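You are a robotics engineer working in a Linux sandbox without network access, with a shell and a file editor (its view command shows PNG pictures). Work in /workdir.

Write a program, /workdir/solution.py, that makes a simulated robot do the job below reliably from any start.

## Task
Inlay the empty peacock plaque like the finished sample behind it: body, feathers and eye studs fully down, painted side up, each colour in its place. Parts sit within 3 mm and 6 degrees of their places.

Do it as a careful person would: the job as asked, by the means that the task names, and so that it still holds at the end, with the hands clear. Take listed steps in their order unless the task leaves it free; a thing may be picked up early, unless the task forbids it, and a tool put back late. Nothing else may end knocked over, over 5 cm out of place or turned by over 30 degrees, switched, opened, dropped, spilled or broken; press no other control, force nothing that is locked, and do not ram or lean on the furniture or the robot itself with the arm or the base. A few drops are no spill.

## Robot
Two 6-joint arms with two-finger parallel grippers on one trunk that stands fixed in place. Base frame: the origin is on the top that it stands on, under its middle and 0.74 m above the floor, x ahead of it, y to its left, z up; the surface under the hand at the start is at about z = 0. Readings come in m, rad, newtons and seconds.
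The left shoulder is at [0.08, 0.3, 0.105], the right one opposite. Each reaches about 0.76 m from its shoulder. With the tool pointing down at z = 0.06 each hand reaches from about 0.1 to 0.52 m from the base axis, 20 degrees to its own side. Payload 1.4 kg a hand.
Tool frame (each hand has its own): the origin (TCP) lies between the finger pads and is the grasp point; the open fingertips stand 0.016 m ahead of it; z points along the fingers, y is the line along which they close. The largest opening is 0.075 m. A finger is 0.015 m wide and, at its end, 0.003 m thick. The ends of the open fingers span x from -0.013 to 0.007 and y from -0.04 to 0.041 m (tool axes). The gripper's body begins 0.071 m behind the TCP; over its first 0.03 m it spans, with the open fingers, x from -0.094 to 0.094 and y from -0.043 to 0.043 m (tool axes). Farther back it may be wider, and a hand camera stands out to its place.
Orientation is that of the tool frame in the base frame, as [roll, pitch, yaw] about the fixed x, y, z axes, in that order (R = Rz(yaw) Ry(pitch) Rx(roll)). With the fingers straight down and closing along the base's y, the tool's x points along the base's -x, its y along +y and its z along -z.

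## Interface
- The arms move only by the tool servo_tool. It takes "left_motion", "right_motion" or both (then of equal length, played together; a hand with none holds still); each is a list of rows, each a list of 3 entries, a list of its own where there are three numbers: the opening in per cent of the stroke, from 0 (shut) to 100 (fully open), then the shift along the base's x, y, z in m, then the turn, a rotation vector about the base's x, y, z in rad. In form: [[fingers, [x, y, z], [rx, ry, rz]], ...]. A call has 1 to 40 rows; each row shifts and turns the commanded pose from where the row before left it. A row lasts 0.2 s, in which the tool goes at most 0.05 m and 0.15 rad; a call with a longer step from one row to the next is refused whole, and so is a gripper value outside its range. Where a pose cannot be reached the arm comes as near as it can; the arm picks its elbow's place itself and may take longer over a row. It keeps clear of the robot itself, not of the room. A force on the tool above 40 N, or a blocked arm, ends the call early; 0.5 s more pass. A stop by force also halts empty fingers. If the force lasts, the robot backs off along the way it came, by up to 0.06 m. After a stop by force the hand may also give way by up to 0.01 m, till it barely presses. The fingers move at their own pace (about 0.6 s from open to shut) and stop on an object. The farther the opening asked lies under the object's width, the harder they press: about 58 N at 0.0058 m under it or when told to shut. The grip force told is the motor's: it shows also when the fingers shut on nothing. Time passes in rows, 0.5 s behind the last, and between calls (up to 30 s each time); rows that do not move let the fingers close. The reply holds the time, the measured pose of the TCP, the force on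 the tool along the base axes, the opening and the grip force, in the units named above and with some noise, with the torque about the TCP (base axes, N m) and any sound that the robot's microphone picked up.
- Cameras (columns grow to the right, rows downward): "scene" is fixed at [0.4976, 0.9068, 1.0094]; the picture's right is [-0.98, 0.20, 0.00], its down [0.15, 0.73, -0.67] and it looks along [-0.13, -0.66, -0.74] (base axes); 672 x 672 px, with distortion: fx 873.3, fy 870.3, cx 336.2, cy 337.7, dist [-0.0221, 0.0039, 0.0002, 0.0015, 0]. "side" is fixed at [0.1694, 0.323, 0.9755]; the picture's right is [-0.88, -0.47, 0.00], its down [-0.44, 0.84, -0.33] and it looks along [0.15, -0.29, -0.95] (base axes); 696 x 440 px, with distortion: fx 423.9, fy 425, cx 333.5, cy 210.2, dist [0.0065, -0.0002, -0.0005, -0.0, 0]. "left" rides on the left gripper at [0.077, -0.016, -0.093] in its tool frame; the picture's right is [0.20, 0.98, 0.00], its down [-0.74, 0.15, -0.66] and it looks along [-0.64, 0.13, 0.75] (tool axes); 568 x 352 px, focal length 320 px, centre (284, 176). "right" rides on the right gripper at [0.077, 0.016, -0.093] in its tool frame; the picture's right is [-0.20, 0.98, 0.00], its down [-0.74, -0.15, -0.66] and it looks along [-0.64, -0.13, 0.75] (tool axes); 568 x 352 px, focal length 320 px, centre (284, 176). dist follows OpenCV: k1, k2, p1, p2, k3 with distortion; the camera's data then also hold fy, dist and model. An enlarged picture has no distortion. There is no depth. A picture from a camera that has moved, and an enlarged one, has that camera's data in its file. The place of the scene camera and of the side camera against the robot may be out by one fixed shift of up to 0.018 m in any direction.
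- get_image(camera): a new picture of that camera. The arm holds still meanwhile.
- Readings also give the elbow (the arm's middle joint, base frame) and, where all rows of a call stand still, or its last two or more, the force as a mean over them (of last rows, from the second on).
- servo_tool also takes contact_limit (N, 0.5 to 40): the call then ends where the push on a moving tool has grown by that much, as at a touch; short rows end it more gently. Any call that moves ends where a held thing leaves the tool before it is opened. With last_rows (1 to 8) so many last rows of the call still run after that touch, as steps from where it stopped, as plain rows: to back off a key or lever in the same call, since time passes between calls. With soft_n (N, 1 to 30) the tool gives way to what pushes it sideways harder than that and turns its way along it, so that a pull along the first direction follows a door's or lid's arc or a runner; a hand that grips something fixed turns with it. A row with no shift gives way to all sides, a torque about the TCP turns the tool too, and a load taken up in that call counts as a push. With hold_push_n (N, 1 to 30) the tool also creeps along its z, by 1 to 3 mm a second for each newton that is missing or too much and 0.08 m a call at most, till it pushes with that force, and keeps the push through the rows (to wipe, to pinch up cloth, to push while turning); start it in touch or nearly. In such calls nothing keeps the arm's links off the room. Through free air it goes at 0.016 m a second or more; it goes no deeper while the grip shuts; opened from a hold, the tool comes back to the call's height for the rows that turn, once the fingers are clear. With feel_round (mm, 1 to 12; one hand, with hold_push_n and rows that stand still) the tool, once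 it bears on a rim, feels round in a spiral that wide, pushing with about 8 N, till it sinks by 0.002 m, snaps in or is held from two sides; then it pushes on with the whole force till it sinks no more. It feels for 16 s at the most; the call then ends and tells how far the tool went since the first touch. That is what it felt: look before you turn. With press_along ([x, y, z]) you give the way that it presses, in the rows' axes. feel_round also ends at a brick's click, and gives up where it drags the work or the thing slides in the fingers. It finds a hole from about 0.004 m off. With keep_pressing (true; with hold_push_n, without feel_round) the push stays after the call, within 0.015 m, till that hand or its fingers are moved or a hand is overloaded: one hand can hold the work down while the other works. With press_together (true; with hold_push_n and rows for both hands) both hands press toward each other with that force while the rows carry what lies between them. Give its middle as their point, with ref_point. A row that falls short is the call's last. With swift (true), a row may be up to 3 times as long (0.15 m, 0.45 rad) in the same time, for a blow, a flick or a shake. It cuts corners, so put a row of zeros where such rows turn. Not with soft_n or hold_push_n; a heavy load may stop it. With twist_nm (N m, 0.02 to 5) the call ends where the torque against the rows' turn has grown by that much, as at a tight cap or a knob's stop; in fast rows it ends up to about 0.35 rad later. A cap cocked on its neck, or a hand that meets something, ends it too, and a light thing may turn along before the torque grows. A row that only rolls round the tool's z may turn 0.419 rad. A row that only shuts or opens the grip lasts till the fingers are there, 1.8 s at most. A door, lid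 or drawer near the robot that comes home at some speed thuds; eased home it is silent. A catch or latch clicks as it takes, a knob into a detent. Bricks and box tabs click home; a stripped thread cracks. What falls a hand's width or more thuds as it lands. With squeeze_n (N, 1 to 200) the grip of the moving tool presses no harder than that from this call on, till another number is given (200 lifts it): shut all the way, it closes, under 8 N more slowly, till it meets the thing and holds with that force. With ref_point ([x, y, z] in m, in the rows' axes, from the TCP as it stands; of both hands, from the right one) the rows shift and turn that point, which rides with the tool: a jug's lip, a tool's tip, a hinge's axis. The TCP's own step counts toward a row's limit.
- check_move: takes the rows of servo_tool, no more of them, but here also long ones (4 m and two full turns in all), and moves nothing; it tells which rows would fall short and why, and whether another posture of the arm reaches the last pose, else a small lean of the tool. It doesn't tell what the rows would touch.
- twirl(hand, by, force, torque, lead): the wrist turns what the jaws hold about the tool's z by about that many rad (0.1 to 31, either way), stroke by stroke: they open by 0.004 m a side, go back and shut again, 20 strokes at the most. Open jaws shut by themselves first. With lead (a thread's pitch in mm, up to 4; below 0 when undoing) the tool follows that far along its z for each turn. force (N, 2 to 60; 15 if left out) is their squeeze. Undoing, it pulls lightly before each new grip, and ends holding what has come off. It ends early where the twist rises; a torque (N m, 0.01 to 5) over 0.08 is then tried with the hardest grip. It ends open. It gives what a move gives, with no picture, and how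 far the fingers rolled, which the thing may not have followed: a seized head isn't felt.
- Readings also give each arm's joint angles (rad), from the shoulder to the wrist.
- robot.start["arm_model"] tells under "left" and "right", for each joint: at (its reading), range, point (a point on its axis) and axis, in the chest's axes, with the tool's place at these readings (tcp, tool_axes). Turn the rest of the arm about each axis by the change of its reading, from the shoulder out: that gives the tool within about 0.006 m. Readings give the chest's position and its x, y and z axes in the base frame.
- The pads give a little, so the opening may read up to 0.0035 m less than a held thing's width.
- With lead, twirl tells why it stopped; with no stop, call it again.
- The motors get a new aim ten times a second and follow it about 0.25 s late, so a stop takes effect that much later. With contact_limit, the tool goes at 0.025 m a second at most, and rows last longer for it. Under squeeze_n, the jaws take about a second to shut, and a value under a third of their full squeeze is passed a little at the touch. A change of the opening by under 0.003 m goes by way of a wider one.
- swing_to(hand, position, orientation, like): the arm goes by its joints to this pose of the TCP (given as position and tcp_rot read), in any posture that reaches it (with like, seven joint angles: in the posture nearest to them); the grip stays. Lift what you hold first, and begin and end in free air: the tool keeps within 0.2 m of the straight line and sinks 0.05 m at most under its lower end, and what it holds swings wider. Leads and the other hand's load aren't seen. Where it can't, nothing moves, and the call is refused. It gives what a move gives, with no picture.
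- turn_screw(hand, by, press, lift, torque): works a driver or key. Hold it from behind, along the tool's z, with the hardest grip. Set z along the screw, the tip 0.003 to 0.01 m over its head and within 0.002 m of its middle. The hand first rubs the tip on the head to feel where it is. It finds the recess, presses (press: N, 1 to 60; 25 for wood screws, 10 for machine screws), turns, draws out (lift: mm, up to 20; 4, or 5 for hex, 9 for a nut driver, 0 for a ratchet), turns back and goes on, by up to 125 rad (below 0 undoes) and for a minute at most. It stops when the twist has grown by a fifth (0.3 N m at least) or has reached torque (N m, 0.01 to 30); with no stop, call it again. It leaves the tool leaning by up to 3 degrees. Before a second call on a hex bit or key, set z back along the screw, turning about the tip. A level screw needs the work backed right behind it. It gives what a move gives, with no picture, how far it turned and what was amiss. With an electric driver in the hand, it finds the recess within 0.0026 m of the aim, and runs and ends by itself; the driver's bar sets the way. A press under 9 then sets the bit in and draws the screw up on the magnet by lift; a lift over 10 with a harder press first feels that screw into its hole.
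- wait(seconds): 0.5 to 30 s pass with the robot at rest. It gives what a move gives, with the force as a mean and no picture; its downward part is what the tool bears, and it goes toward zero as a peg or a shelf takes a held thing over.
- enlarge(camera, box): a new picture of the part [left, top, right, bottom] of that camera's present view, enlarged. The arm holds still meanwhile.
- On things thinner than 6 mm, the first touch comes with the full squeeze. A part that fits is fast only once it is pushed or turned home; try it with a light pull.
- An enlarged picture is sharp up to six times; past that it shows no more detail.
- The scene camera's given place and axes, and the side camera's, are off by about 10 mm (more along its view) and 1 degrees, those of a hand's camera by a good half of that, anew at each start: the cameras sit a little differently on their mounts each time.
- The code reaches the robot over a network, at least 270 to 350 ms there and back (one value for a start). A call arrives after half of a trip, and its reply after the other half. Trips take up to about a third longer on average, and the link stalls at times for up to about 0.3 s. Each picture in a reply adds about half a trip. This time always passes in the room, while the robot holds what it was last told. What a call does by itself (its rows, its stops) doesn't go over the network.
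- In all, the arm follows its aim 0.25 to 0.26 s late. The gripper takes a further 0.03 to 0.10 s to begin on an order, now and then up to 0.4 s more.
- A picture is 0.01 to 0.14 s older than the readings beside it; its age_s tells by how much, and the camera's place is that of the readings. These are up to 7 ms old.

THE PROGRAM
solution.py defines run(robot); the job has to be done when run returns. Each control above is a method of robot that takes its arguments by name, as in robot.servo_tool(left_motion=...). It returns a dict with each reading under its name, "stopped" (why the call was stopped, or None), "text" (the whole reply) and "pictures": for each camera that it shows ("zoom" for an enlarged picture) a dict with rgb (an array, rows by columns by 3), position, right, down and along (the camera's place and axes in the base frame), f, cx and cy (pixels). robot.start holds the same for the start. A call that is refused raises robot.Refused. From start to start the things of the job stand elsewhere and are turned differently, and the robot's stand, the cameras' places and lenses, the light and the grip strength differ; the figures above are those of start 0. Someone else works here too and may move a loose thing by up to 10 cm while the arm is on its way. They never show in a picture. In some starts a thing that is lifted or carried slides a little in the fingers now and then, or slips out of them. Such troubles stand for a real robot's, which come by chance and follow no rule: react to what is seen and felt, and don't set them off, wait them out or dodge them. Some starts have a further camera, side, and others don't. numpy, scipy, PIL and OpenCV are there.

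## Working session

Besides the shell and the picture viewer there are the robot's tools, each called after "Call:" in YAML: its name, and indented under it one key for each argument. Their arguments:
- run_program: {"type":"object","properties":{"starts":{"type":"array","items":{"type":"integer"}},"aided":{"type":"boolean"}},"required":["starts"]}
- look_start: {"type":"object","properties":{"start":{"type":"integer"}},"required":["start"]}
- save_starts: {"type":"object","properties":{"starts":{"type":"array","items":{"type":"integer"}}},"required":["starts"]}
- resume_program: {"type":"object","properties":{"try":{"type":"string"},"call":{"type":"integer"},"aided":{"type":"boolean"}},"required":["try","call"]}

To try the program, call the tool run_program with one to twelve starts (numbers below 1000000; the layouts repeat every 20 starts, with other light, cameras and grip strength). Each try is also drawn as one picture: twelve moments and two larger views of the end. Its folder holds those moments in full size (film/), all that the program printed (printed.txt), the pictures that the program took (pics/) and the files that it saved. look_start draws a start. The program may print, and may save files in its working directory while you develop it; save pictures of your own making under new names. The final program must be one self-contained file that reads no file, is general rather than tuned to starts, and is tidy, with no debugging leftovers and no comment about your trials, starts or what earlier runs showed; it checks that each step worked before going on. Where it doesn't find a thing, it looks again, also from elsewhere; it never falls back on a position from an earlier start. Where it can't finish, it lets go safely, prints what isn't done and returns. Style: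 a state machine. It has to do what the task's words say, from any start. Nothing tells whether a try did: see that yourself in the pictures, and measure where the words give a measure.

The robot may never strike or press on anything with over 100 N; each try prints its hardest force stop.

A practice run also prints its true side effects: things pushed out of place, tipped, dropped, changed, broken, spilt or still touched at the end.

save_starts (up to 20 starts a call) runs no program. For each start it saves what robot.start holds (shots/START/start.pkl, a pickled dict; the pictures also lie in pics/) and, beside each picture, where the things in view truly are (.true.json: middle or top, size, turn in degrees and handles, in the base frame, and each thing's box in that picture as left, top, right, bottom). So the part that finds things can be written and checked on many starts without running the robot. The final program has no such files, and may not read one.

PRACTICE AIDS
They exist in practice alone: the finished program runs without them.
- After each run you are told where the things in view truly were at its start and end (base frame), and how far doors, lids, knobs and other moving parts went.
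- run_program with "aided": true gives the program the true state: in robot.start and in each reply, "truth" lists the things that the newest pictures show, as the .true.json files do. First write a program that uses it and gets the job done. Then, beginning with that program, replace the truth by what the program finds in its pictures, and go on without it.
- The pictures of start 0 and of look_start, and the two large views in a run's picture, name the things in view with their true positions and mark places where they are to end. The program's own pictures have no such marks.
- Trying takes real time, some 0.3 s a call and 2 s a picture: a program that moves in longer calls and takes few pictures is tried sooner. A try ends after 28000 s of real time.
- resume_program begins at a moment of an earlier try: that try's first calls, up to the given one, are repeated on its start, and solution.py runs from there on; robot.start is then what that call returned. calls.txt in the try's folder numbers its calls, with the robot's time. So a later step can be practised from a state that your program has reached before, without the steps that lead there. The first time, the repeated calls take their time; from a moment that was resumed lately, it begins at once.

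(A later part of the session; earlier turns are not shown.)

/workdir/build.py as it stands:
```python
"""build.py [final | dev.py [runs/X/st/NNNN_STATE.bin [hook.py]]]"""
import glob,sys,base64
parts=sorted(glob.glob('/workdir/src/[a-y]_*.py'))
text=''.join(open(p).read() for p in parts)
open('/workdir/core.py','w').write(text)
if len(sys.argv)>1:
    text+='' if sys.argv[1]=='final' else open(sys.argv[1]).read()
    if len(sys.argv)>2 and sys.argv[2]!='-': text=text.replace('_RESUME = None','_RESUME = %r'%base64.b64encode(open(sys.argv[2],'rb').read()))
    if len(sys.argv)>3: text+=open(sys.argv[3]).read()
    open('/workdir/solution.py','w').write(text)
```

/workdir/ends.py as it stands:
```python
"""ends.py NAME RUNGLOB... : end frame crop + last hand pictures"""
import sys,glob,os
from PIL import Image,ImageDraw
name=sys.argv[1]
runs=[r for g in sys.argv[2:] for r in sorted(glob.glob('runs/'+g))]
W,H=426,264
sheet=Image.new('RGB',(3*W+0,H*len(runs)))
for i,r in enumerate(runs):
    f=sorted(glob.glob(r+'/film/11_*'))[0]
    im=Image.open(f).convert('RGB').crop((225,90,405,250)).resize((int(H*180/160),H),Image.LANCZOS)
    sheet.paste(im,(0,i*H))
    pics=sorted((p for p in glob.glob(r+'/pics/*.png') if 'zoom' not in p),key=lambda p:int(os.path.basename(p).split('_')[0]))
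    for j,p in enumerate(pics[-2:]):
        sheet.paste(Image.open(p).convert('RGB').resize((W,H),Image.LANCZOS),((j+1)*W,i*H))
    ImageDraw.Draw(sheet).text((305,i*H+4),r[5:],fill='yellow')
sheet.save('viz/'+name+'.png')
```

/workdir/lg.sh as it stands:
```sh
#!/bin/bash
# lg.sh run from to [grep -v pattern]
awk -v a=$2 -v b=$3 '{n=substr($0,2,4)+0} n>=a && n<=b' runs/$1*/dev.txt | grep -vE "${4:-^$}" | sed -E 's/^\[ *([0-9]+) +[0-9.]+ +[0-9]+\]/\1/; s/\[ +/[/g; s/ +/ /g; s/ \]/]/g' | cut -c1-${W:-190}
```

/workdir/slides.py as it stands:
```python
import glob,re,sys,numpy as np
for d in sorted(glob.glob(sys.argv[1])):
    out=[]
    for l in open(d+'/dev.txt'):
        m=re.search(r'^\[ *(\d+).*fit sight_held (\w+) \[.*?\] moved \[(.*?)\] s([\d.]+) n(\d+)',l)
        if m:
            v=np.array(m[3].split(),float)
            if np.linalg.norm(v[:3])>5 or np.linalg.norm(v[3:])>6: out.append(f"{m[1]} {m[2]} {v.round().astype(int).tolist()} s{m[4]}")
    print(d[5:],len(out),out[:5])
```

Call:
run_program:
  starts: [310,311,312,313,314,315,316,317,318,319]

```text
start 310: the program ran to its end; ended at 1098 s after 453 calls; force stops 0; side effects: none; picture: runs/029_start310/film.png
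truly, at the start (base frame, m): peacock body middle [0.572, -0.246, 0.01], turned -11.0 degrees; tail feather middle [0.557, 0.226, 0.01], turned 33.0 degrees; eye stud middle [0.476, -0.239, 0.016], turned -59.0 degrees; tail feather middle [0.337, -0.307, 0.01], turned -172.0 degrees; eye stud middle [0.446, -0.327, 0.016], turned -86.0 degrees; tail feather middle [0.135, 0.131, 0.01], turned -30.0 degrees; eye stud middle [0.431, -0.249, 0.016], turned 69.0 degrees; tail feather middle [0.223, -0.27, 0.01], turned 158.0 degrees; eye stud middle [0.398, -0.465, 0.016], turned -89.0 degrees; tail feather middle [0.451, 0.229, 0.01], turned 34.0 degrees; eye stud middle [0.15, -0.266, 0.016], turned -123.0 degrees; tail feather middle [0.348, 0.229, 0.01], turned 26.0 degrees; eye stud middle [0.319, -0.43, 0.016], turned -15.0 degrees; lotus petal middle [0.413, 0.433, 0.053], turned -90.0 degrees; lotus petal middle [0.293, 0.399, 0.053], turned -90.0 degrees; petal rack middle [0.347, 0.475, 0.014], turned -90.0 degrees
truly, at the end (base frame, m): peacock body middle [0.311, -0.02, 0.03], turned -90.0 degrees; tail feather middle [0.334, 0.079, 0.03], turned -10.0 degrees; eye stud middle [0.391, -0.104, 0.036], turned -92.0 degrees; tail feather middle [0.333, -0.119, 0.03], turned -171.0 degrees; eye stud middle [0.393, 0.065, 0.036], turned 140.0 degrees; tail feather middle [0.414, 0.008, 0.03], turned -75.0 degrees; eye stud middle [0.426, 0.011, 0.036], turned -80.0 degrees; tail feather middle [0.414, -0.048, 0.03], turned -107.0 degrees; eye stud middle [0.425, -0.052, 0.036], turned -136.0 degrees; tail feather middle [0.383, -0.095, 0.03], turned -139.0 degrees; eye stud middle [0.336, 0.092, 0.036], turned -149.0 degrees; tail feather middle [0.384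, 0.055, 0.03], turned -42.0 degrees; eye stud middle [0.336, -0.132, 0.036], turned 39.0 degrees; lotus petal middle [0.293, 0.399, 0.053], turned -90.0 degrees; lotus petal middle [0.293, 0.475, 0.053], turned -90.0 degrees; lotus petal middle [0.293, 0.551, 0.053], turned -90.0 degrees
179 the purple part is not where it was
calls 453 sim 1097.8 real 1108

start 311: the program ran to its end; ended at 1070 s after 458 calls; force stops 0; side effects: none; picture: runs/029_start311/film.png
truly, at the start (base frame, m): peacock body middle [0.513, -0.173, 0.01], turned -103.0 degrees; tail feather middle [0.532, 0.281, 0.01], turned 1.0 degrees; eye stud middle [0.413, -0.196, 0.016], turned -94.0 degrees; tail feather middle [0.336, -0.182, 0.01], turned -163.0 degrees; eye stud middle [0.386, -0.34, 0.016], turned -112.0 degrees; tail feather middle [0.186, 0.332, 0.01], turned -36.0 degrees; eye stud middle [0.439, -0.126, 0.016], turned -97.0 degrees; tail feather middle [0.198, -0.183, 0.01], turned 174.0 degrees; eye stud middle [0.422, -0.234, 0.016], turned -101.0 degrees; tail feather middle [0.394, 0.36, 0.01], turned 3.0 degrees; eye stud middle [0.257, -0.202, 0.016], turned -75.0 degrees; tail feather middle [0.29, 0.33, 0.01], turned -18.0 degrees; eye stud middle [0.423, -0.292, 0.016], turned -54.0 degrees; lotus petal middle [0.293, 0.499, 0.053], turned -90.0 degrees; empty peacock plaque middle [0.364, 0.08, 0.02], turned -90.0 degrees; lotus petal middle [0.413, 0.533, 0.053], turned -90.0 degrees
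truly, at the end (base frame, m): peacock body middle [0.311, 0.079, 0.03], turned -90.0 degrees; tail feather middle [0.414, 0.051, 0.03], turned -107.0 degrees; eye stud middle [0.337, 0.189, 0.036], turned 21.0 degrees; tail feather middle [0.335, -0.02, 0.03], turned -170.0 degrees; eye stud middle [0.426, 0.048, 0.036], turned 96.0 degrees; tail feather middle [0.413, 0.107, 0.03], turned -74.0 degrees; eye stud middle [0.337, -0.032, 0.036], turned 17.0 degrees; tail feather middle [0.336, 0.178, 0.03], turned -11.0 degrees; eye stud middle [0.394, 0.161, 0.036], turned 50.0 degrees; tail feather middle [0.384, 0.004, 0.03], turned -138.0 degrees; eye stud middle [0.393, -0.005, 0.036], turned 43.0 degrees; tail feather middle [0.385, 0.153, 0.03], turned -43.0 degrees; eye stud middle [0.426, 0.11, 0.036], turned -38.0 degrees; lotus petal middle [0.293, 0.499, 0.053], turned -90.0 degrees; lotus petal middle [0.293, 0.575, 0.053], turned -90.0 degrees; lotus petal middle [0.413, 0.533, 0.053], turned -90.0 degrees
57 the blue part is not where it was
calls 458 sim 1070.2 real 1090

start 312: the program ran to its end; ended at 999 s after 434 calls; force stops 0; side effects: none; picture: runs/029_start312/film.png
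truly, at the start (base frame, m): peacock body middle [0.46, -0.172, 0.01], turned -108.0 degrees; tail feather middle [0.524, 0.384, 0.01], turned -86.0 degrees; eye stud middle [0.601, -0.143, 0.016], turned -87.0 degrees; tail feather middle [0.357, -0.172, 0.01], turned 178.0 degrees; eye stud middle [0.286, -0.251, 0.016], turned -112.0 degrees; tail feather middle [0.186, 0.339, 0.01], turned 31.0 degrees; eye stud middle [0.361, -0.255, 0.016], turned -57.0 degrees; tail feather middle [0.267, -0.174, 0.01], turned -149.0 degrees; eye stud middle [0.52, -0.334, 0.016], turned -126.0 degrees; tail feather middle [0.434, 0.36, 0.01], turned -9.0 degrees; eye stud middle [0.274, -0.338, 0.016], turned -59.0 degrees; tail feather middle [0.33, 0.361, 0.01], turned -12.0 degrees; eye stud middle [0.435, -0.261, 0.016], turned -122.0 degrees; lotus petal middle [0.293, 0.499, 0.053], turned -90.0 degrees; empty peacock plaque middle [0.364, 0.08, 0.02], turned -90.0 degrees; plaque jig middle [0.364, 0.08, 0.009], turned -90.0 degrees
truly, at the end (base frame, m): peacock body middle [0.31, 0.08, 0.03], turned -90.0 degrees; tail feather middle [0.333, 0.179, 0.03], turned -9.0 degrees; eye stud middle [0.335, 0.192, 0.036], turned 8.0 degrees; tail feather middle [0.334, -0.019, 0.03], turned -170.0 degrees; eye stud middle [0.426, 0.049, 0.036], turned 38.0 degrees; tail feather middle [0.413, 0.109, 0.03], turned -74.0 degrees; eye stud middle [0.424, 0.111, 0.036], turned -12.0 degrees; tail feather middle [0.413, 0.053, 0.03], turned -106.0 degrees; eye stud middle [0.392, 0.164, 0.036], turned -109.0 degrees; tail feather middle [0.384, 0.006, 0.03], turned -138.0 degrees; eye stud middle [0.393, -0.003, 0.036], turned 106.0 degrees; tail feather middle [0.384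, 0.155, 0.03], turned -42.0 degrees; eye stud middle [0.337, -0.032, 0.036], turned -84.0 degrees; lotus petal middle [0.293, 0.499, 0.053], turned -90.0 degrees; lotus petal middle [0.293, 0.575, 0.053], turned -90.0 degrees; lotus petal middle [0.413, 0.533, 0.053], turned -90.0 degrees
calls 434 sim 998.9 real 1013

start 313: the program ran to its end; ended at 1162 s after 488 calls; force stops 0; side effects: none; picture: runs/029_start313/film.png
truly, at the start (base frame, m): peacock body middle [0.591, -0.041, 0.01], turned -67.0 degrees; tail feather middle [0.561, 0.407, 0.01], turned -16.0 degrees; eye stud middle [0.564, -0.152, 0.016], turned 117.0 degrees; tail feather middle [0.383, -0.124, 0.01], turned 173.0 degrees; eye stud middle [0.337, -0.279, 0.016], turned 91.0 degrees; tail feather middle [0.265, 0.408, 0.01], turned 17.0 degrees; eye stud middle [0.455, -0.129, 0.016], turned -120.0 degrees; tail feather middle [0.198, -0.068, 0.01], turned -177.0 degrees; eye stud middle [0.502, -0.224, 0.016], turned -65.0 degrees; tail feather middle [0.431, 0.397, 0.01], turned -32.0 degrees; eye stud middle [0.204, -0.146, 0.016], turned -13.0 degrees; tail feather middle [0.346, 0.417, 0.01], turned 9.0 degrees; eye stud middle [0.295, -0.2, 0.016], turned -86.0 degrees; empty peacock plaque middle [0.364, 0.13, 0.02], turned -90.0 degrees; plaque jig middle [0.364, 0.13, 0.009], turned -90.0 degrees; finished sample middle [0.623, 0.179, 0.121], turned -98.0 degrees
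truly, at the end (base frame, m): peacock body middle [0.311, 0.129, 0.03], turned -90.0 degrees; tail feather middle [0.413, 0.102, 0.03], turned -106.0 degrees; eye stud middle [0.392, 0.046, 0.036], turned -86.0 degrees; tail feather middle [0.334, 0.03, 0.03], turned -171.0 degrees; eye stud middle [0.392, 0.214, 0.036], turned -133.0 degrees; tail feather middle [0.414, 0.157, 0.03], turned -74.0 degrees; eye stud middle [0.336, 0.018, 0.036], turned -113.0 degrees; tail feather middle [0.335, 0.229, 0.03], turned -11.0 degrees; eye stud middle [0.425, 0.1, 0.036], turned -149.0 degrees; tail feather middle [0.384, 0.055, 0.03], turned -138.0 degrees; eye stud middle [0.337, 0.241, 0.036], turned -118.0 degrees; tail feather middle [0.384, 0.204, 0.03], turned -42.0 degrees; eye stud middle [0.425, 0.162, 0.036], turned -57.0 degrees; lotus petal middle [0.293, 0.549, 0.053], turned -90.0 degrees; lotus petal middle [0.293, 0.625, 0.053], turned -90.0 degrees; lotus petal middle [0.413, 0.583, 0.053], turned -90.0 degrees
102 grip: the part is not between the fingers
calls 488 sim 1162.2 real 1168

start 314: the program ran to its end; ended at 969 s after 410 calls; force stops 0; side effects: none; picture: runs/029_start314/film.png
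truly, at the start (base frame, m): peacock body middle [0.421, -0.257, 0.01], turned -166.0 degrees; tail feather middle [0.57, 0.153, 0.01], turned -54.0 degrees; eye stud middle [0.494, -0.354, 0.016], turned -120.0 degrees; tail feather middle [0.35, -0.309, 0.01], turned -178.0 degrees; eye stud middle [0.209, -0.369, 0.016], turned -114.0 degrees; tail feather middle [0.245, 0.285, 0.01], turned 154.0 degrees; eye stud middle [0.488, -0.297, 0.016], turned -120.0 degrees; tail feather middle [0.135, -0.188, 0.01], turned -167.0 degrees; eye stud middle [0.473, -0.462, 0.016], turned -96.0 degrees; tail feather middle [0.465, 0.257, 0.01], turned -13.0 degrees; eye stud middle [0.348, -0.424, 0.016], turned 141.0 degrees; tail feather middle [0.334, 0.25, 0.01], turned 21.0 degrees; eye stud middle [0.278, -0.309, 0.016], turned -82.0 degrees; lotus petal middle [0.413, 0.433, 0.053], turned -90.0 degrees; lotus petal middle [0.293, 0.399, 0.053], turned -90.0 degrees; petal rack middle [0.347, 0.475, 0.014], turned -90.0 degrees
truly, at the end (base frame, m): peacock body middle [0.311, -0.019, 0.03], turned -90.0 degrees; tail feather middle [0.334, 0.08, 0.03], turned -9.0 degrees; eye stud middle [0.394, -0.104, 0.036], turned -28.0 degrees; tail feather middle [0.335, -0.118, 0.03], turned -170.0 degrees; eye stud middle [0.392, 0.065, 0.036], turned -158.0 degrees; tail feather middle [0.414, 0.009, 0.03], turned -74.0 degrees; eye stud middle [0.336, -0.13, 0.036], turned -48.0 degrees; tail feather middle [0.414, -0.046, 0.03], turned -106.0 degrees; eye stud middle [0.426, -0.05, 0.036], turned 126.0 degrees; tail feather middle [0.385, -0.094, 0.03], turned -138.0 degrees; eye stud middle [0.336, 0.092, 0.036], turned 115.0 degrees; tail feather middle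 [0.384, 0.056, 0.03], turned -42.0 degrees; eye stud middle [0.426, 0.012, 0.036], turned -156.0 degrees; lotus petal middle [0.293, 0.399, 0.053], turned -90.0 degrees; lotus petal middle [0.293, 0.475, 0.053], turned -90.0 degrees; lotus petal middle [0.293, 0.551, 0.053], turned -90.0 degrees
calls 410 sim 968.6 real 1010

start 315: the program ran to its end; ended at 1063 s after 452 calls; force stops 0; side effects: none; picture: runs/029_start315/film.png
truly, at the start (base frame, m): peacock body middle [0.395, -0.281, 0.01], turned -87.0 degrees; tail feather middle [0.544, 0.218, 0.01], turned 15.0 degrees; eye stud middle [0.49, -0.355, 0.016], turned 148.0 degrees; tail feather middle [0.294, -0.288, 0.01], turned -24.0 degrees; eye stud middle [0.275, -0.381, 0.016], turned 3.0 degrees; tail feather middle [0.129, 0.153, 0.01], turned -27.0 degrees; eye stud middle [0.315, -0.381, 0.016], turned -115.0 degrees; tail feather middle [0.13, -0.172, 0.01], turned -164.0 degrees; eye stud middle [0.44, -0.419, 0.016], turned -85.0 degrees; tail feather middle [0.373, 0.284, 0.01], turned -38.0 degrees; eye stud middle [0.201, -0.364, 0.016], turned -121.0 degrees; tail feather middle [0.225, 0.247, 0.01], turned -142.0 degrees; eye stud middle [0.323, -0.431, 0.016], turned -74.0 degrees; lotus petal middle [0.363, 0.433, 0.053], turned -90.0 degrees; lotus petal middle [0.243, 0.399, 0.053], turned -90.0 degrees; petal rack middle [0.297, 0.475, 0.014], turned -90.0 degrees
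truly, at the end (base frame, m): peacock body middle [0.261, -0.02, 0.03], turned -91.0 degrees; tail feather middle [0.284, 0.079, 0.03], turned -10.0 degrees; tail feather middle [0.283, -0.12, 0.03], turned -171.0 degrees; eye stud middle [0.343, 0.064, 0.036], turned -38.0 degrees; tail feather middle [0.363, 0.007, 0.03], turned -74.0 degrees; eye stud middle [0.375, 0.01, 0.036], turned 50.0 degrees; tail feather middle [0.363, -0.048, 0.03], turned -106.0 degrees; eye stud middle [0.375, -0.051, 0.036], turned -88.0 degrees; tail feather middle [0.333, -0.095, 0.03], turned -138.0 degrees; eye stud middle [0.286, 0.091, 0.036], turned 86.0 degrees; tail feather middle [0.334, 0.054, 0.03], turned -43.0 degrees; eye stud middle [0.285, -0.131, 0.036], turned -4.0 degrees; lotus petal middle [0.243, 0.399, 0.053], turned -90.0 degrees; lotus petal middle [0.243, 0.475, 0.053], turned -90.0 degrees; lotus petal middle [0.363, 0.433, 0.053], turned -90.0 degrees; lotus petal middle [0.243, 0.551, 0.053], turned -90.0 degrees
61 the blue part is not where it was
calls 452 sim 1062.6 real 1074

start 316: the program ran to its end; ended at 1113 s after 470 calls; force stops 0; side effects: none; picture: runs/029_start316/film.png
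truly, at the start (base frame, m): peacock body middle [0.596, -0.144, 0.01], turned -120.0 degrees; tail feather middle [0.476, 0.326, 0.01], turned -14.0 degrees; eye stud middle [0.493, -0.264, 0.016], turned -158.0 degrees; tail feather middle [0.342, -0.24, 0.01], turned -167.0 degrees; eye stud middle [0.256, -0.232, 0.016], turned -37.0 degrees; tail feather middle [0.177, 0.26, 0.01], turned -154.0 degrees; eye stud middle [0.504, -0.2, 0.016], turned 126.0 degrees; tail feather middle [0.144, -0.151, 0.01], turned -176.0 degrees; eye stud middle [0.399, -0.308, 0.016], turned 84.0 degrees; tail feather middle [0.397, 0.298, 0.01], turned -2.0 degrees; eye stud middle [0.296, -0.358, 0.016], turned -104.0 degrees; tail feather middle [0.283, 0.315, 0.01], turned 3.0 degrees; eye stud middle [0.486, -0.311, 0.016], turned -92.0 degrees; lotus petal middle [0.293, 0.449, 0.053], turned -90.0 degrees; lotus petal middle [0.413, 0.483, 0.053], turned -90.0 degrees; petal rack middle [0.347, 0.525, 0.014], turned -90.0 degrees
truly, at the end (base frame, m): peacock body middle [0.311, 0.03, 0.03], turned -90.0 degrees; tail feather middle [0.335, 0.13, 0.03], turned -9.0 degrees; eye stud middle [0.337, 0.142, 0.036], turned -91.0 degrees; tail feather middle [0.335, -0.069, 0.03], turned -169.0 degrees; eye stud middle [0.426, 0.0, 0.036], turned -125.0 degrees; tail feather middle [0.414, 0.059, 0.03], turned -74.0 degrees; eye stud middle [0.427, 0.062, 0.036], turned 159.0 degrees; tail feather middle [0.413, 0.003, 0.03], turned -106.0 degrees; eye stud middle [0.392, 0.115, 0.036], turned -153.0 degrees; tail feather middle [0.385, -0.044, 0.03], turned -137.0 degrees; eye stud middle [0.393, -0.053, 0.036], turned 46.0 degrees; tail feather middle [0.384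, 0.106, 0.03], turned -42.0 degrees; eye stud middle [0.337, -0.081, 0.036], turned -126.0 degrees; lotus petal middle [0.293, 0.449, 0.053], turned -90.0 degrees; lotus petal middle [0.413, 0.483, 0.053], turned -90.0 degrees; lotus petal middle [0.293, 0.601, 0.053], turned -90.0 degrees
calls 470 sim 1113.2 real 1104

start 317: the program ran to its end; ended at 1164 s after 494 calls; force stops 0; side effects: none; picture: runs/029_start317/film.png
truly, at the start (base frame, m): peacock body middle [0.469, -0.161, 0.01], turned -136.0 degrees; tail feather middle [0.595, 0.3, 0.01], turned 174.0 degrees; eye stud middle [0.472, -0.246, 0.016], turned -116.0 degrees; tail feather middle [0.35, -0.168, 0.01], turned 162.0 degrees; eye stud middle [0.227, -0.245, 0.016], turned -115.0 degrees; tail feather middle [0.178, 0.317, 0.01], turned 32.0 degrees; eye stud middle [0.346, -0.3, 0.016], turned -122.0 degrees; tail feather middle [0.164, -0.069, 0.01], turned 177.0 degrees; eye stud middle [0.551, -0.277, 0.016], turned -81.0 degrees; tail feather middle [0.442, 0.364, 0.01], turned -4.0 degrees; eye stud middle [0.33, -0.357, 0.016], turned -59.0 degrees; tail feather middle [0.29, 0.327, 0.01], turned 18.0 degrees; eye stud middle [0.291, -0.28, 0.016], turned -24.0 degrees; lotus petal middle [0.293, 0.499, 0.053], turned -90.0 degrees; empty peacock plaque middle [0.364, 0.08, 0.02], turned -90.0 degrees; plaque jig middle [0.364, 0.08, 0.009], turned -90.0 degrees
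truly, at the end (base frame, m): peacock body middle [0.311, 0.08, 0.03], turned -90.0 degrees; tail feather middle [0.415, 0.053, 0.03], turned -105.0 degrees; eye stud middle [0.393, -0.003, 0.036], turned -180.0 degrees; tail feather middle [0.335, -0.018, 0.03], turned -170.0 degrees; eye stud middle [0.427, 0.05, 0.036], turned 152.0 degrees; tail feather middle [0.414, 0.108, 0.03], turned -74.0 degrees; eye stud middle [0.426, 0.111, 0.036], turned 75.0 degrees; tail feather middle [0.335, 0.179, 0.03], turned -10.0 degrees; eye stud middle [0.392, 0.165, 0.036], turned 149.0 degrees; tail feather middle [0.385, 0.006, 0.03], turned -138.0 degrees; eye stud middle [0.336, 0.191, 0.036], turned 79.0 degrees; tail feather middle [0.384, 0.155, 0.03], turned -42.0 degrees; eye stud middle [0.337, -0.03, 0.036], turned 14.0 degrees; lotus petal middle [0.293, 0.499, 0.053], turned -90.0 degrees; lotus petal middle [0.293, 0.575, 0.053], turned -90.0 degrees; lotus petal middle [0.413, 0.533, 0.053], turned -90.0 degrees
calls 494 sim 1164.1 real 1159

start 318: the program ran to its end; ended at 933 s after 404 calls; force stops 0; side effects: none; picture: runs/029_start318/film.png
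truly, at the start (base frame, m): peacock body middle [0.522, -0.243, 0.01], turned -87.0 degrees; tail feather middle [0.489, 0.243, 0.01], turned -11.0 degrees; eye stud middle [0.525, -0.37, 0.016], turned -115.0 degrees; tail feather middle [0.408, -0.276, 0.01], turned -179.0 degrees; eye stud middle [0.263, -0.442, 0.016], turned -100.0 degrees; tail feather middle [0.142, 0.17, 0.01], turned 18.0 degrees; eye stud middle [0.461, -0.335, 0.016], turned -71.0 degrees; tail feather middle [0.313, -0.313, 0.01], turned -175.0 degrees; eye stud middle [0.472, -0.424, 0.016], turned -77.0 degrees; tail feather middle [0.415, 0.284, 0.01], turned -12.0 degrees; eye stud middle [0.344, -0.426, 0.016], turned -113.0 degrees; tail feather middle [0.275, 0.273, 0.01], turned 8.0 degrees; eye stud middle [0.402, -0.389, 0.016], turned 153.0 degrees; lotus petal middle [0.413, 0.433, 0.053], turned -90.0 degrees; lotus petal middle [0.293, 0.399, 0.053], turned -90.0 degrees; petal rack middle [0.347, 0.475, 0.014], turned -90.0 degrees
truly, at the end (base frame, m): peacock body middle [0.31, -0.019, 0.03], turned -90.0 degrees; tail feather middle [0.334, 0.08, 0.03], turned -10.0 degrees; eye stud middle [0.337, 0.093, 0.036], turned 97.0 degrees; tail feather middle [0.334, -0.118, 0.03], turned -170.0 degrees; eye stud middle [0.391, 0.064, 0.036], turned -148.0 degrees; tail feather middle [0.412, 0.009, 0.03], turned -74.0 degrees; eye stud middle [0.425, 0.013, 0.036], turned 154.0 degrees; tail feather middle [0.413, -0.046, 0.03], turned -106.0 degrees; eye stud middle [0.424, -0.049, 0.036], turned -93.0 degrees; tail feather middle [0.384, -0.093, 0.03], turned -138.0 degrees; eye stud middle [0.392, -0.102, 0.036], turned -55.0 degrees; tail feather middle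 [0.383, 0.056, 0.03], turned -42.0 degrees; eye stud middle [0.337, -0.13, 0.036], turned -154.0 degrees; lotus petal middle [0.293, 0.399, 0.053], turned -90.0 degrees; lotus petal middle [0.293, 0.475, 0.053], turned -90.0 degrees; lotus petal middle [0.293, 0.551, 0.053], turned -90.0 degrees
302 the yellow part is not where it was
calls 404 sim 932.5 real 986

start 319: the program ran to its end; ended at 1229 s after 531 calls; force stops 0; side effects: none; picture: runs/029_start319/film.png
truly, at the start (base frame, m): peacock body middle [0.547, 0.02, 0.01], turned -17.0 degrees; tail feather middle [0.575, 0.484, 0.01], turned 168.0 degrees; eye stud middle [0.6, -0.1, 0.016], turned -77.0 degrees; tail feather middle [0.354, -0.096, 0.01], turned -167.0 degrees; eye stud middle [0.207, -0.114, 0.016], turned -114.0 degrees; tail feather middle [0.208, 0.458, 0.01], turned -20.0 degrees; eye stud middle [0.433, -0.051, 0.016], turned -85.0 degrees; tail feather middle [0.182, 0.053, 0.01], turned -173.0 degrees; eye stud middle [0.403, -0.251, 0.016], turned -58.0 degrees; tail feather middle [0.424, 0.44, 0.01], turned -22.0 degrees; eye stud middle [0.124, -0.164, 0.016], turned -17.0 degrees; tail feather middle [0.325, 0.481, 0.01], turned 9.0 degrees; eye stud middle [0.428, -0.136, 0.016], turned -58.0 degrees; empty peacock plaque middle [0.364, 0.18, 0.02], turned -90.0 degrees; plaque jig middle [0.364, 0.18, 0.009], turned -90.0 degrees; finished sample middle [0.602, 0.257, 0.121], turned -95.0 degrees
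truly, at the end (base frame, m): peacock body middle [0.309, 0.18, 0.03], turned -90.0 degrees; tail feather middle [0.412, 0.152, 0.03], turned -105.0 degrees; eye stud middle [0.335, 0.29, 0.036], turned 33.0 degrees; tail feather middle [0.333, 0.08, 0.03], turned -170.0 degrees; eye stud middle [0.392, 0.263, 0.036], turned 23.0 degrees; tail feather middle [0.383, 0.104, 0.03], turned -138.0 degrees; eye stud middle [0.425, 0.21, 0.036], turned 142.0 degrees; tail feather middle [0.333, 0.278, 0.03], turned -10.0 degrees; eye stud middle [0.424, 0.148, 0.036], turned 108.0 degrees; tail feather middle [0.413, 0.207, 0.03], turned -74.0 degrees; eye stud middle [0.392, 0.095, 0.036], turned -14.0 degrees; tail feather middle [0.383, 0.253, 0.03], turned -42.0 degrees; eye stud middle [0.335, 0.068, 0.036], turned 71.0 degrees; lotus petal middle [0.293, 0.599, 0.053], turned -90.0 degrees; lotus petal middle [0.293, 0.675, 0.053], turned -90.0 degrees; lotus petal middle [0.413, 0.633, 0.053], turned -90.0 degrees
443 carry: the right arm was stopped: stopped in row 15 (right hand): the held thing left the tool; the commanded 
calls 531 sim 1229.3 real 1214
```

```bash
cd /workdir && W=230 ./lg.sh 029_start319 430 482 | grep -v "servo . [0-9]* g[0-9]* .*rel" | head -70; for s in 311 315; do echo == $s; W=170 ./lg.sh 029_start$s 40 66 | grep -E "blue|PRINT|STATE"; done
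```

```text
430 look l x2.4 q [-4. 30. -17. -8. -10. 65.]
430 fit sight_seat teal [425.8 201.7 20.6 -0.7 0. 15.] moved [-1. -0.6 0.6 -0.7 0.1 -0.1] s0.86 n127
430 seated stud [0.4 -0.2 0.1 -0.5 -0.1 0.1] True s0.88 n42
430 STATE CHOOSE missing {} known 13
430 STATE APPROACH stud 4 yellow at [408.2 -261.2 1.9 -0.2 0.3 0.] stage right tilt 0 cost 4.7 goal [195. 65. 0. 0. 0. 75.]
431 servo l 10 g35 [-181.1 217.9 197.3] [40.6 -38.9 -17.4] -> [242.4 427.4 307.6] F [-0.6 0.1 -0.5] gap 26.5 
432 servo r 9 g45 [160. 169.2 -221.7] [12.2 40.9 34.5] -> [413.5 -247.4 96.1] F [-3. 0. -0.3] gap 33.5 
433 look r x1.0 q [6. 27. -12. -17. 2. -11.]
433 det yellow [396.3 -262.3 -2.6 -0.4 -0.1 0.] q131 
433 fit sight_loose yellow [397. -262.5 -4.6 -0.7 0. -0.] moved [0.7 -0.2 -2. -0.3 0.1 0.] s0.93 n80
433 STATE CHOOSE missing {} known 13
433 STATE APPROACH stud 4 yellow at [397. -262.5 -4.6 -0.7 0. 0.] stage right tilt 0 cost 4.7 goal [195. 65. 0. 0. 0. 75.]
434 servo r 2 g45 [-10.5 -0.1 -6.2] [-0.3 0.2 0.5] -> [403.4 -247.5 86.8] F [2.1 -0.1 2.1] gap 33.5 
435 look r x1.0 q [7. 25. -8. -19. 2. -11.]
435 det yellow [396.2 -261.9 -2.6 -0.4 -0. -0.] q134 
435 fit sight_loose yellow [396.8 -262.1 -4. -0.6 0.1 -0.] moved [0.6 -0.1 -1.4 -0.2 0.1 0.] s0.93 n80
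435 STATE GRIP 
436 servo r 9 g45 [-0. -0.1 -31.3] [0. -0.8 0.2] -> [402.3 -247.2 59.2] F [6.5 0.8 0.8] gap 33.5 
437 servo r 5 g45 [1.4 -0.4 -23.7] [-0.2 0.6 -0.4] -> [404.5 -247.5 38.3] F [-0.5 0.3 0.5] gap 33.5 
438 servo r 7 g45 [0. 0. 0.] [-0. -0. -0.] -> [403.8 -248.1 35.] F [0. 0.9 -0.4] gap 33.5 
439 look r x2.0 q [7. 27. 2. -31. 1. -11.]
439 fit sight_loose yellow [396.6 -262.5 -4.1 -0.7 0.2 0.] moved [-0.2 -0.5 -0.1 -0.1 0.1 0.] s0.87 n75
440 servo r 3 g0 [0. 0. 0.] [0. 0. 0.] -> [403.7 -247.6 35.2] F [0.3 -0.9 -0.2] gap 18.7 {'squeeze_n': 30.0} 
441 servo r 4 g0 [-0.3 -0. 20.] [-0. -0. 0.] -> [402.1 -248.1 52.5] F [-0.2 -0.9 -1.3] gap 18.7 
441 STATE CARRY 
442 servo r 3 g0 [-0.5 -0.1 32.9] [-0. -0. 0.] -> [402.1 -247.7 84.7] F [-0.7 0.1 -1.5] gap 18.7 
443 servo r 18 g0 [-217.6 323.8 1.] [0.9 -0.7 75.] -> [262.5 29.3 89.1] F [1.9 2. 1.2] gap 0.0 stopped in row 15 (right hand): the held thing left the tool; the commanded pose is now the measured one 
443 PRINT carry: the right arm was stopped: stopped in row 15 (right hand): the held thing left the tool; the commanded pose is now the measured one
443 STATE RECOVER 
444 servo r 6 g0 [0. 0. 0.] [0. 0. 0.] -> [263.4 28.5 89.1] F [1. 2.7 0.7] gap 0.0 
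445 servo r 5 g0 [-0.3 -0.5 40.] [0. -0. 0.] -> [262.2 26.3 131.4] F [-1.2 -3.2 -1.2] gap 0.0 
446 servo r 2 g0 [0.8 1.5 13.1] [2.1 -1.3 -0.] -> [263.1 28.1 140.9] F [2.4 2.9 1.] gap 0.0 
446 STATE SEARCH 
447 check every row is in reach
448 servo r 14 g100 [-63.8 -26.7 36.5] [42.3 39.3 -76.8] -> [199.1 2.4 179.5] F [0.8 1. 0.3] gap 74.9 
449 look r x1.0 q [43. -17. 36. -56. 32. -87.]
450 check every row is in reach
451 servo r 6 g100 [24.3 -10.7 -66.8] [-36.8 0.5 -7.4] -> [224.1 -8.8 112.9] F [-0.3 -2. -0.3] gap 74.9 
452 look r x1.0 q [51. 2. 17. -31. 4. -92.]
452 det yellow [515.7 -169. 10.1 -46.1 81.1 46.1] q65 
452 STATE CHOOSE missing {} known 13
452 STATE EXAMINE 
453 servo r 16 g100 [265.4 -123. -8.8] [33.4 -56. 82.1] -> [488.6 -133.8 104.] F [-3.9 -0.8 -0.8] gap 74.9 
454 look r x1.0 q [8. 28. -7. -45. 47. 40.]
454 det yellow [510.9 -182.1 10.1 -41. 82.8 41.3] q25 
455 servo r 10 g100 [52.2 -55.1 -2.5] [-53.9 -10.6 -34.1] -> [542.4 -187. 102.2] F [-8.6 -4.2 -3.9] gap 74.9 
456 look r x1.0 q [22. 38. -26. -37. -23. 18.]
456 det yellow [517.1 -175. 5.8 -41.1 83.3 40.9] q59 
456 STATE CHOOSE missing {} known 13
456 STATE APPROACH stud 4 yellow at [517.1 -175. 5.8 -41.1 83.3 40.9] tip right tilt 110 cost 30.7 goal [313.9 -93. 10.2 -110.7 29.6 110.2]
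457 servo r 6 g45 [-25.6 24.2 -24.5] [25.8 16.3 18.8] -> [516. -161.3 78.3] F [-8. -0.8 -2.9] gap 33.9 
458 look r x1.0 q [15. 38. -26. -31. 14. 32.]
458 det yellow [517.3 -176.2 5.8 -40.9 83.5 40.6] q60 
458 fit sight_loose yellow [518.1 -175.4 4.6 -41. 83.7 40.5] moved [1.2 -0.1 1.1 0. 0.1 0.] s0.83 n75
458 STATE GRIP 
459 servo r 9 g45 [13.5 13.4 -33.4] [0.1 0.4 -0.2] -> [528.8 -150.1 42.4] F [-0.3 0.1 0.9] gap 33.9 
460 servo r 8 g45 [0.5 1.8 2.] [-0.1 -0.4 -0.1] -> [530.1 -147.7 47.1] F [-2.5 -0.9 -0.8] gap 33.9 
461 servo r 5 g45 [-0.3 -0.1 -22.2] [0. 0.3 -0.] -> [530. -148. 27.] F [-2.8 -1. 0.1] gap 33.9 
462 servo r 7 g45 [0. 0. 0.] [-0. -0. -0.] -> [529.5 -147.7 22.6] F [-1.4 -0.7 -1.7] gap 33.9 
463 look r x1.8 q [16. 44. -23. -39. 14. 30.]
463 fit sight_loose yellow [517.1 -174.3 5.3 -41.1 83.9 40.5] moved [-0.7 1.5 0.3 -0.1 0.3 -0.] s0.83 n71
464 servo r 8 g45 [-0.8 1.1 2.9] [-0.2 -0.1 0.1] -> [528.5 -146.3 25.4] F [-2. -0.7 -0.7] gap 33.9 
465 servo r 3 g0 [0. 0. 0.] [0. 0. 0.] -> [528.8 -146.6 26.6] F [0.4 0.1 -0.7] gap 18.7 {'squeeze_n': 30.0} 
466 servo r 4 g0 [-0.3 -0.1 20.] [0. 0. 0.] -> [527.3 -147.1 43.1] F [-1. 0.6 -0.7] gap 18.7 
466 STATE CARRY 
467 servo r 3 g0 [-0.5 -0.1 34.7] [0. -0. 0.] -> [527.3 -147. 79.9] F [-2.4 -1.1 -0.7] gap 18.7 
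468 servo r 18 g0 [-229.2 71.1 -5.7] [-0.8 -3.5 96.7] -> [300.5 -74.8 74.1] F [3.4 0.9 0.5] gap 18.7 
469 servo r 11 g0 [-1.9 -0.8 -36.9] [-0.2 -0.2 0.4] -> [296.3 -77.6 38.] F [-0.6 -0.4 0.5] gap 18.7 
470 servo r 8 g0 [1.8 1.6 -0.7] [0.2 0.1 -0.3] -> [297.9 -75.5 37.6] F [-1.5 -0.9 -0.3] gap 18.7 
470 STATE SET_DOWN 
== 311
50 det blue [501.6 -178.1 1.8 -0.3 -0.4 -14.2] q221 
54 STATE CHOOSE missing {} known 13
54 STATE APPROACH the body blue at [501.6 -178.1 1.8 -0.3 -0.4 -14.2] seat right tilt 8 cost 0.4 goal [303.3 76.9 20. 0. 0. -0.9]
57 det blue [496.3 -252.1 -4.8 0. 0.4 -14.9] q168 
57 PRINT the blue part is not where it was
57 STATE SEARCH 
59 det blue [497.3 -254.7 -4. -0.1 0.4 -15.5] q182 
59 STATE CHOOSE missing {} known 13
59 STATE APPROACH the body blue at [497.3 -254.7 -4. -0.1 0.4 -15.5] seat right tilt 8 cost 0.4 goal [303.3 76.9 20. 0. 0. -0.9]
61 det blue [495.1 -254.7 -5.8 -0.1 0.5 -14.9] q194 
61 fit sight_loose blue [495.5 -254.9 -6.4 -0.2 0.4 -15.] moved [0.4 -0.1 -0.6 -0.1 -0.1 -0.] s0.90 n191
61 STATE GRIP 
65 fit sight_loose blue [495.9 -255.2 -6.1 -0.3 0.2 -15.2] moved [0.5 -0.2 0.3 -0.1 -0.2 -0.3] s0.89 n185
== 315
47 det blue [365. -286.9 -0.4 0.2 0.1 3.9] q68 
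54 det blue [380.2 -282.1 0.6 0. -0.2 3.5] q74 
56 det blue [376.3 -288.8 -0.1 -0.2 0.4 2.6] q182 
58 STATE CHOOSE missing {} known 13
58 STATE APPROACH the body blue at [376.3 -288.8 -0.1 -0.2 0.4 2.6] seat right tilt 0 cost 0.0 goal [243.2 -19.8 20. 0. 0. -0.6]
61 det blue [376.5 -351.3 -3.7 -0.2 0.7 10.9] q148 
61 PRINT the blue part is not where it was
61 STATE SEARCH 
63 det blue [381.1 -385.6 -2.9 -0.1 0.7 13.7] q209 
63 STATE CHOOSE missing {} known 13
63 STATE APPROACH the body blue at [381.1 -385.6 -2.9 -0.1 0.7 13.7] seat right tilt 0 cost 0.1 goal [243.2 -19.8 20. 0. 0. -0.6]
65 det blue [378.3 -387. -4.8 -0.1 0.8 13.6] q165 
65 fit sight_loose blue [378.5 -387. -5.2 0. 0.9 13.5] moved [0.2 0. -0.4 0.1 0. -0.1] s0.86 n176
65 STATE GRIP 
```

```bash
cd /workdir && python3 ends.py f29a '029_start31[0-4]' && python3 ends.py f29b '029_start31[5-9]'; python3 slides.py 'runs/029*' | cut -c1-260
```

```text
029_start310 0 []
029_start311 0 []
029_start312 0 []
029_start313 0 []
029_start314 0 []
029_start315 0 []
029_start316 0 []
029_start317 0 []
029_start318 0 []
029_start319 0 []
```

View /workdir/viz/f29b.png

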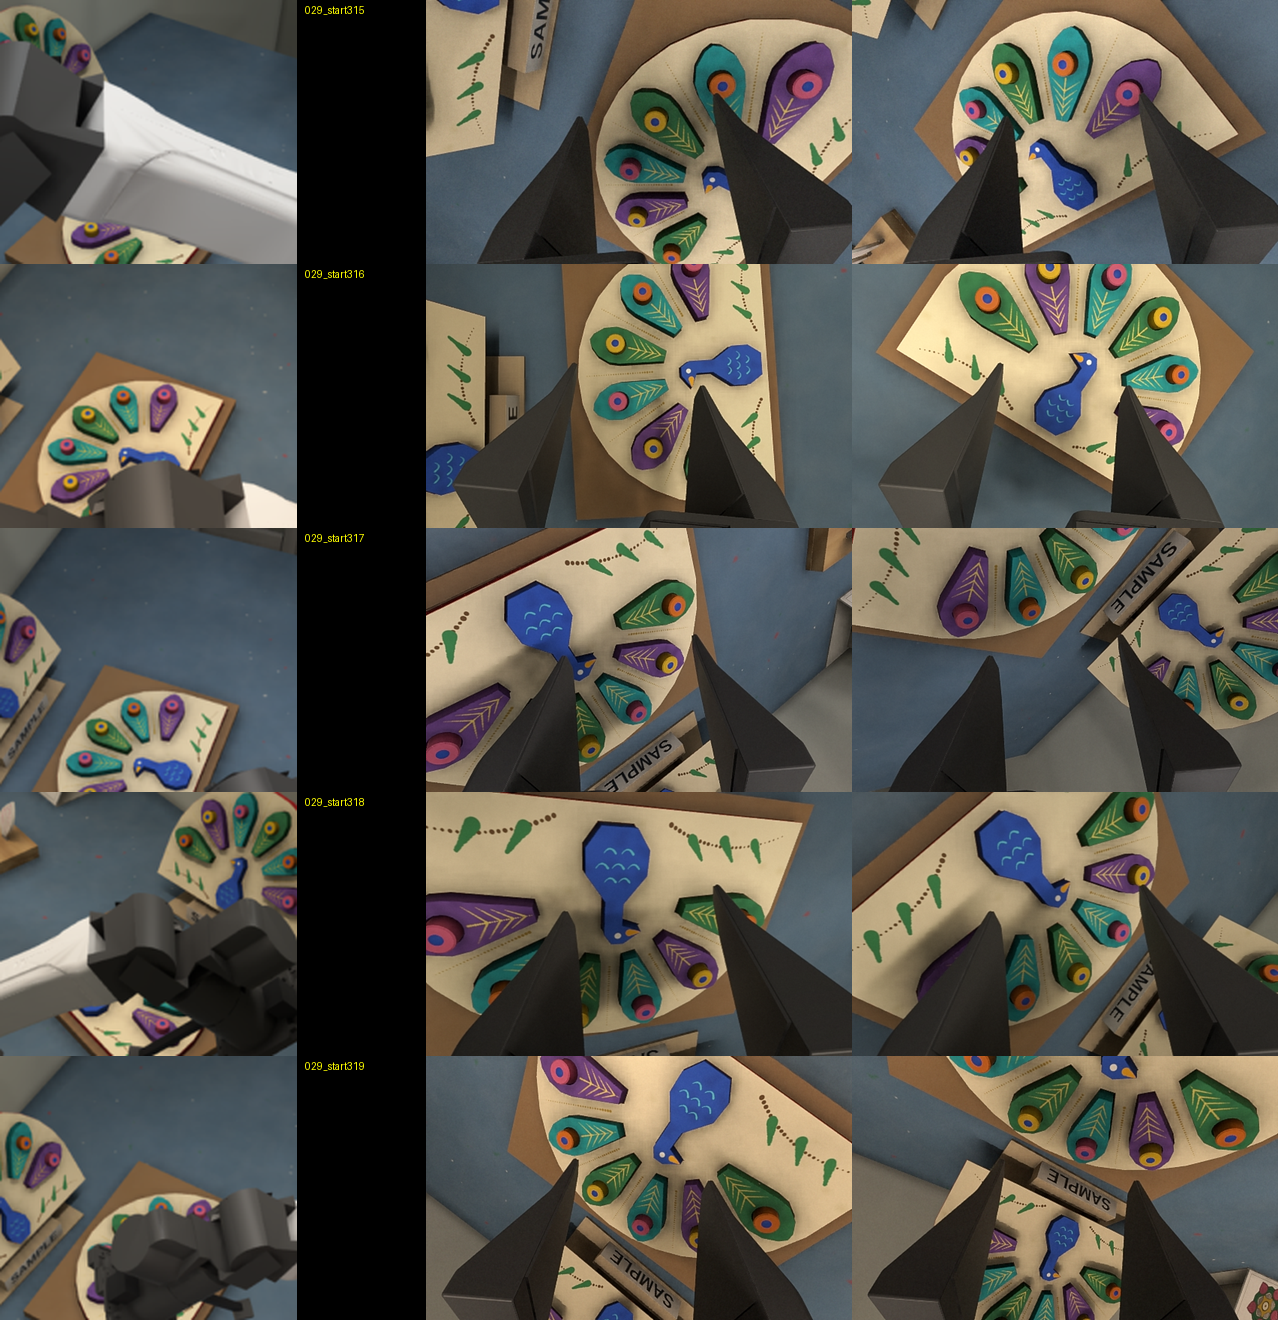

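```bash
cd /workdir && python3 build.py final && python3 unused.py; wc -l solution.py; python3 -m py_compile solution.py && echo ok; awk 'length>120' solution.py | wc -l; grep -n -i -E "open\(|pickle|imwrite|truth|debug|TODO|np\.save|np\.load" solution.py; diff <(cat final_027.py) solution.py | wc -l
```

```text
never loaded: [('survey', 1879), ('choose', 1916), ('examine', 1934), ('approach', 1945), ('drag', 1977), ('unhook', 1989), ('carry', 2025), ('set_down', 2034), ('align', 2056), ('insert', 2081), ('release', 2107), ('check', 2111), ('search', 2136), ('recover', 2151), ('abandon', 2176), ('inspect', 2194), ('finish', 2241), ('_', 556)]
hides {'eye', 'margin'}
long lines []
[]
2253 solution.py
ok
0
126
```

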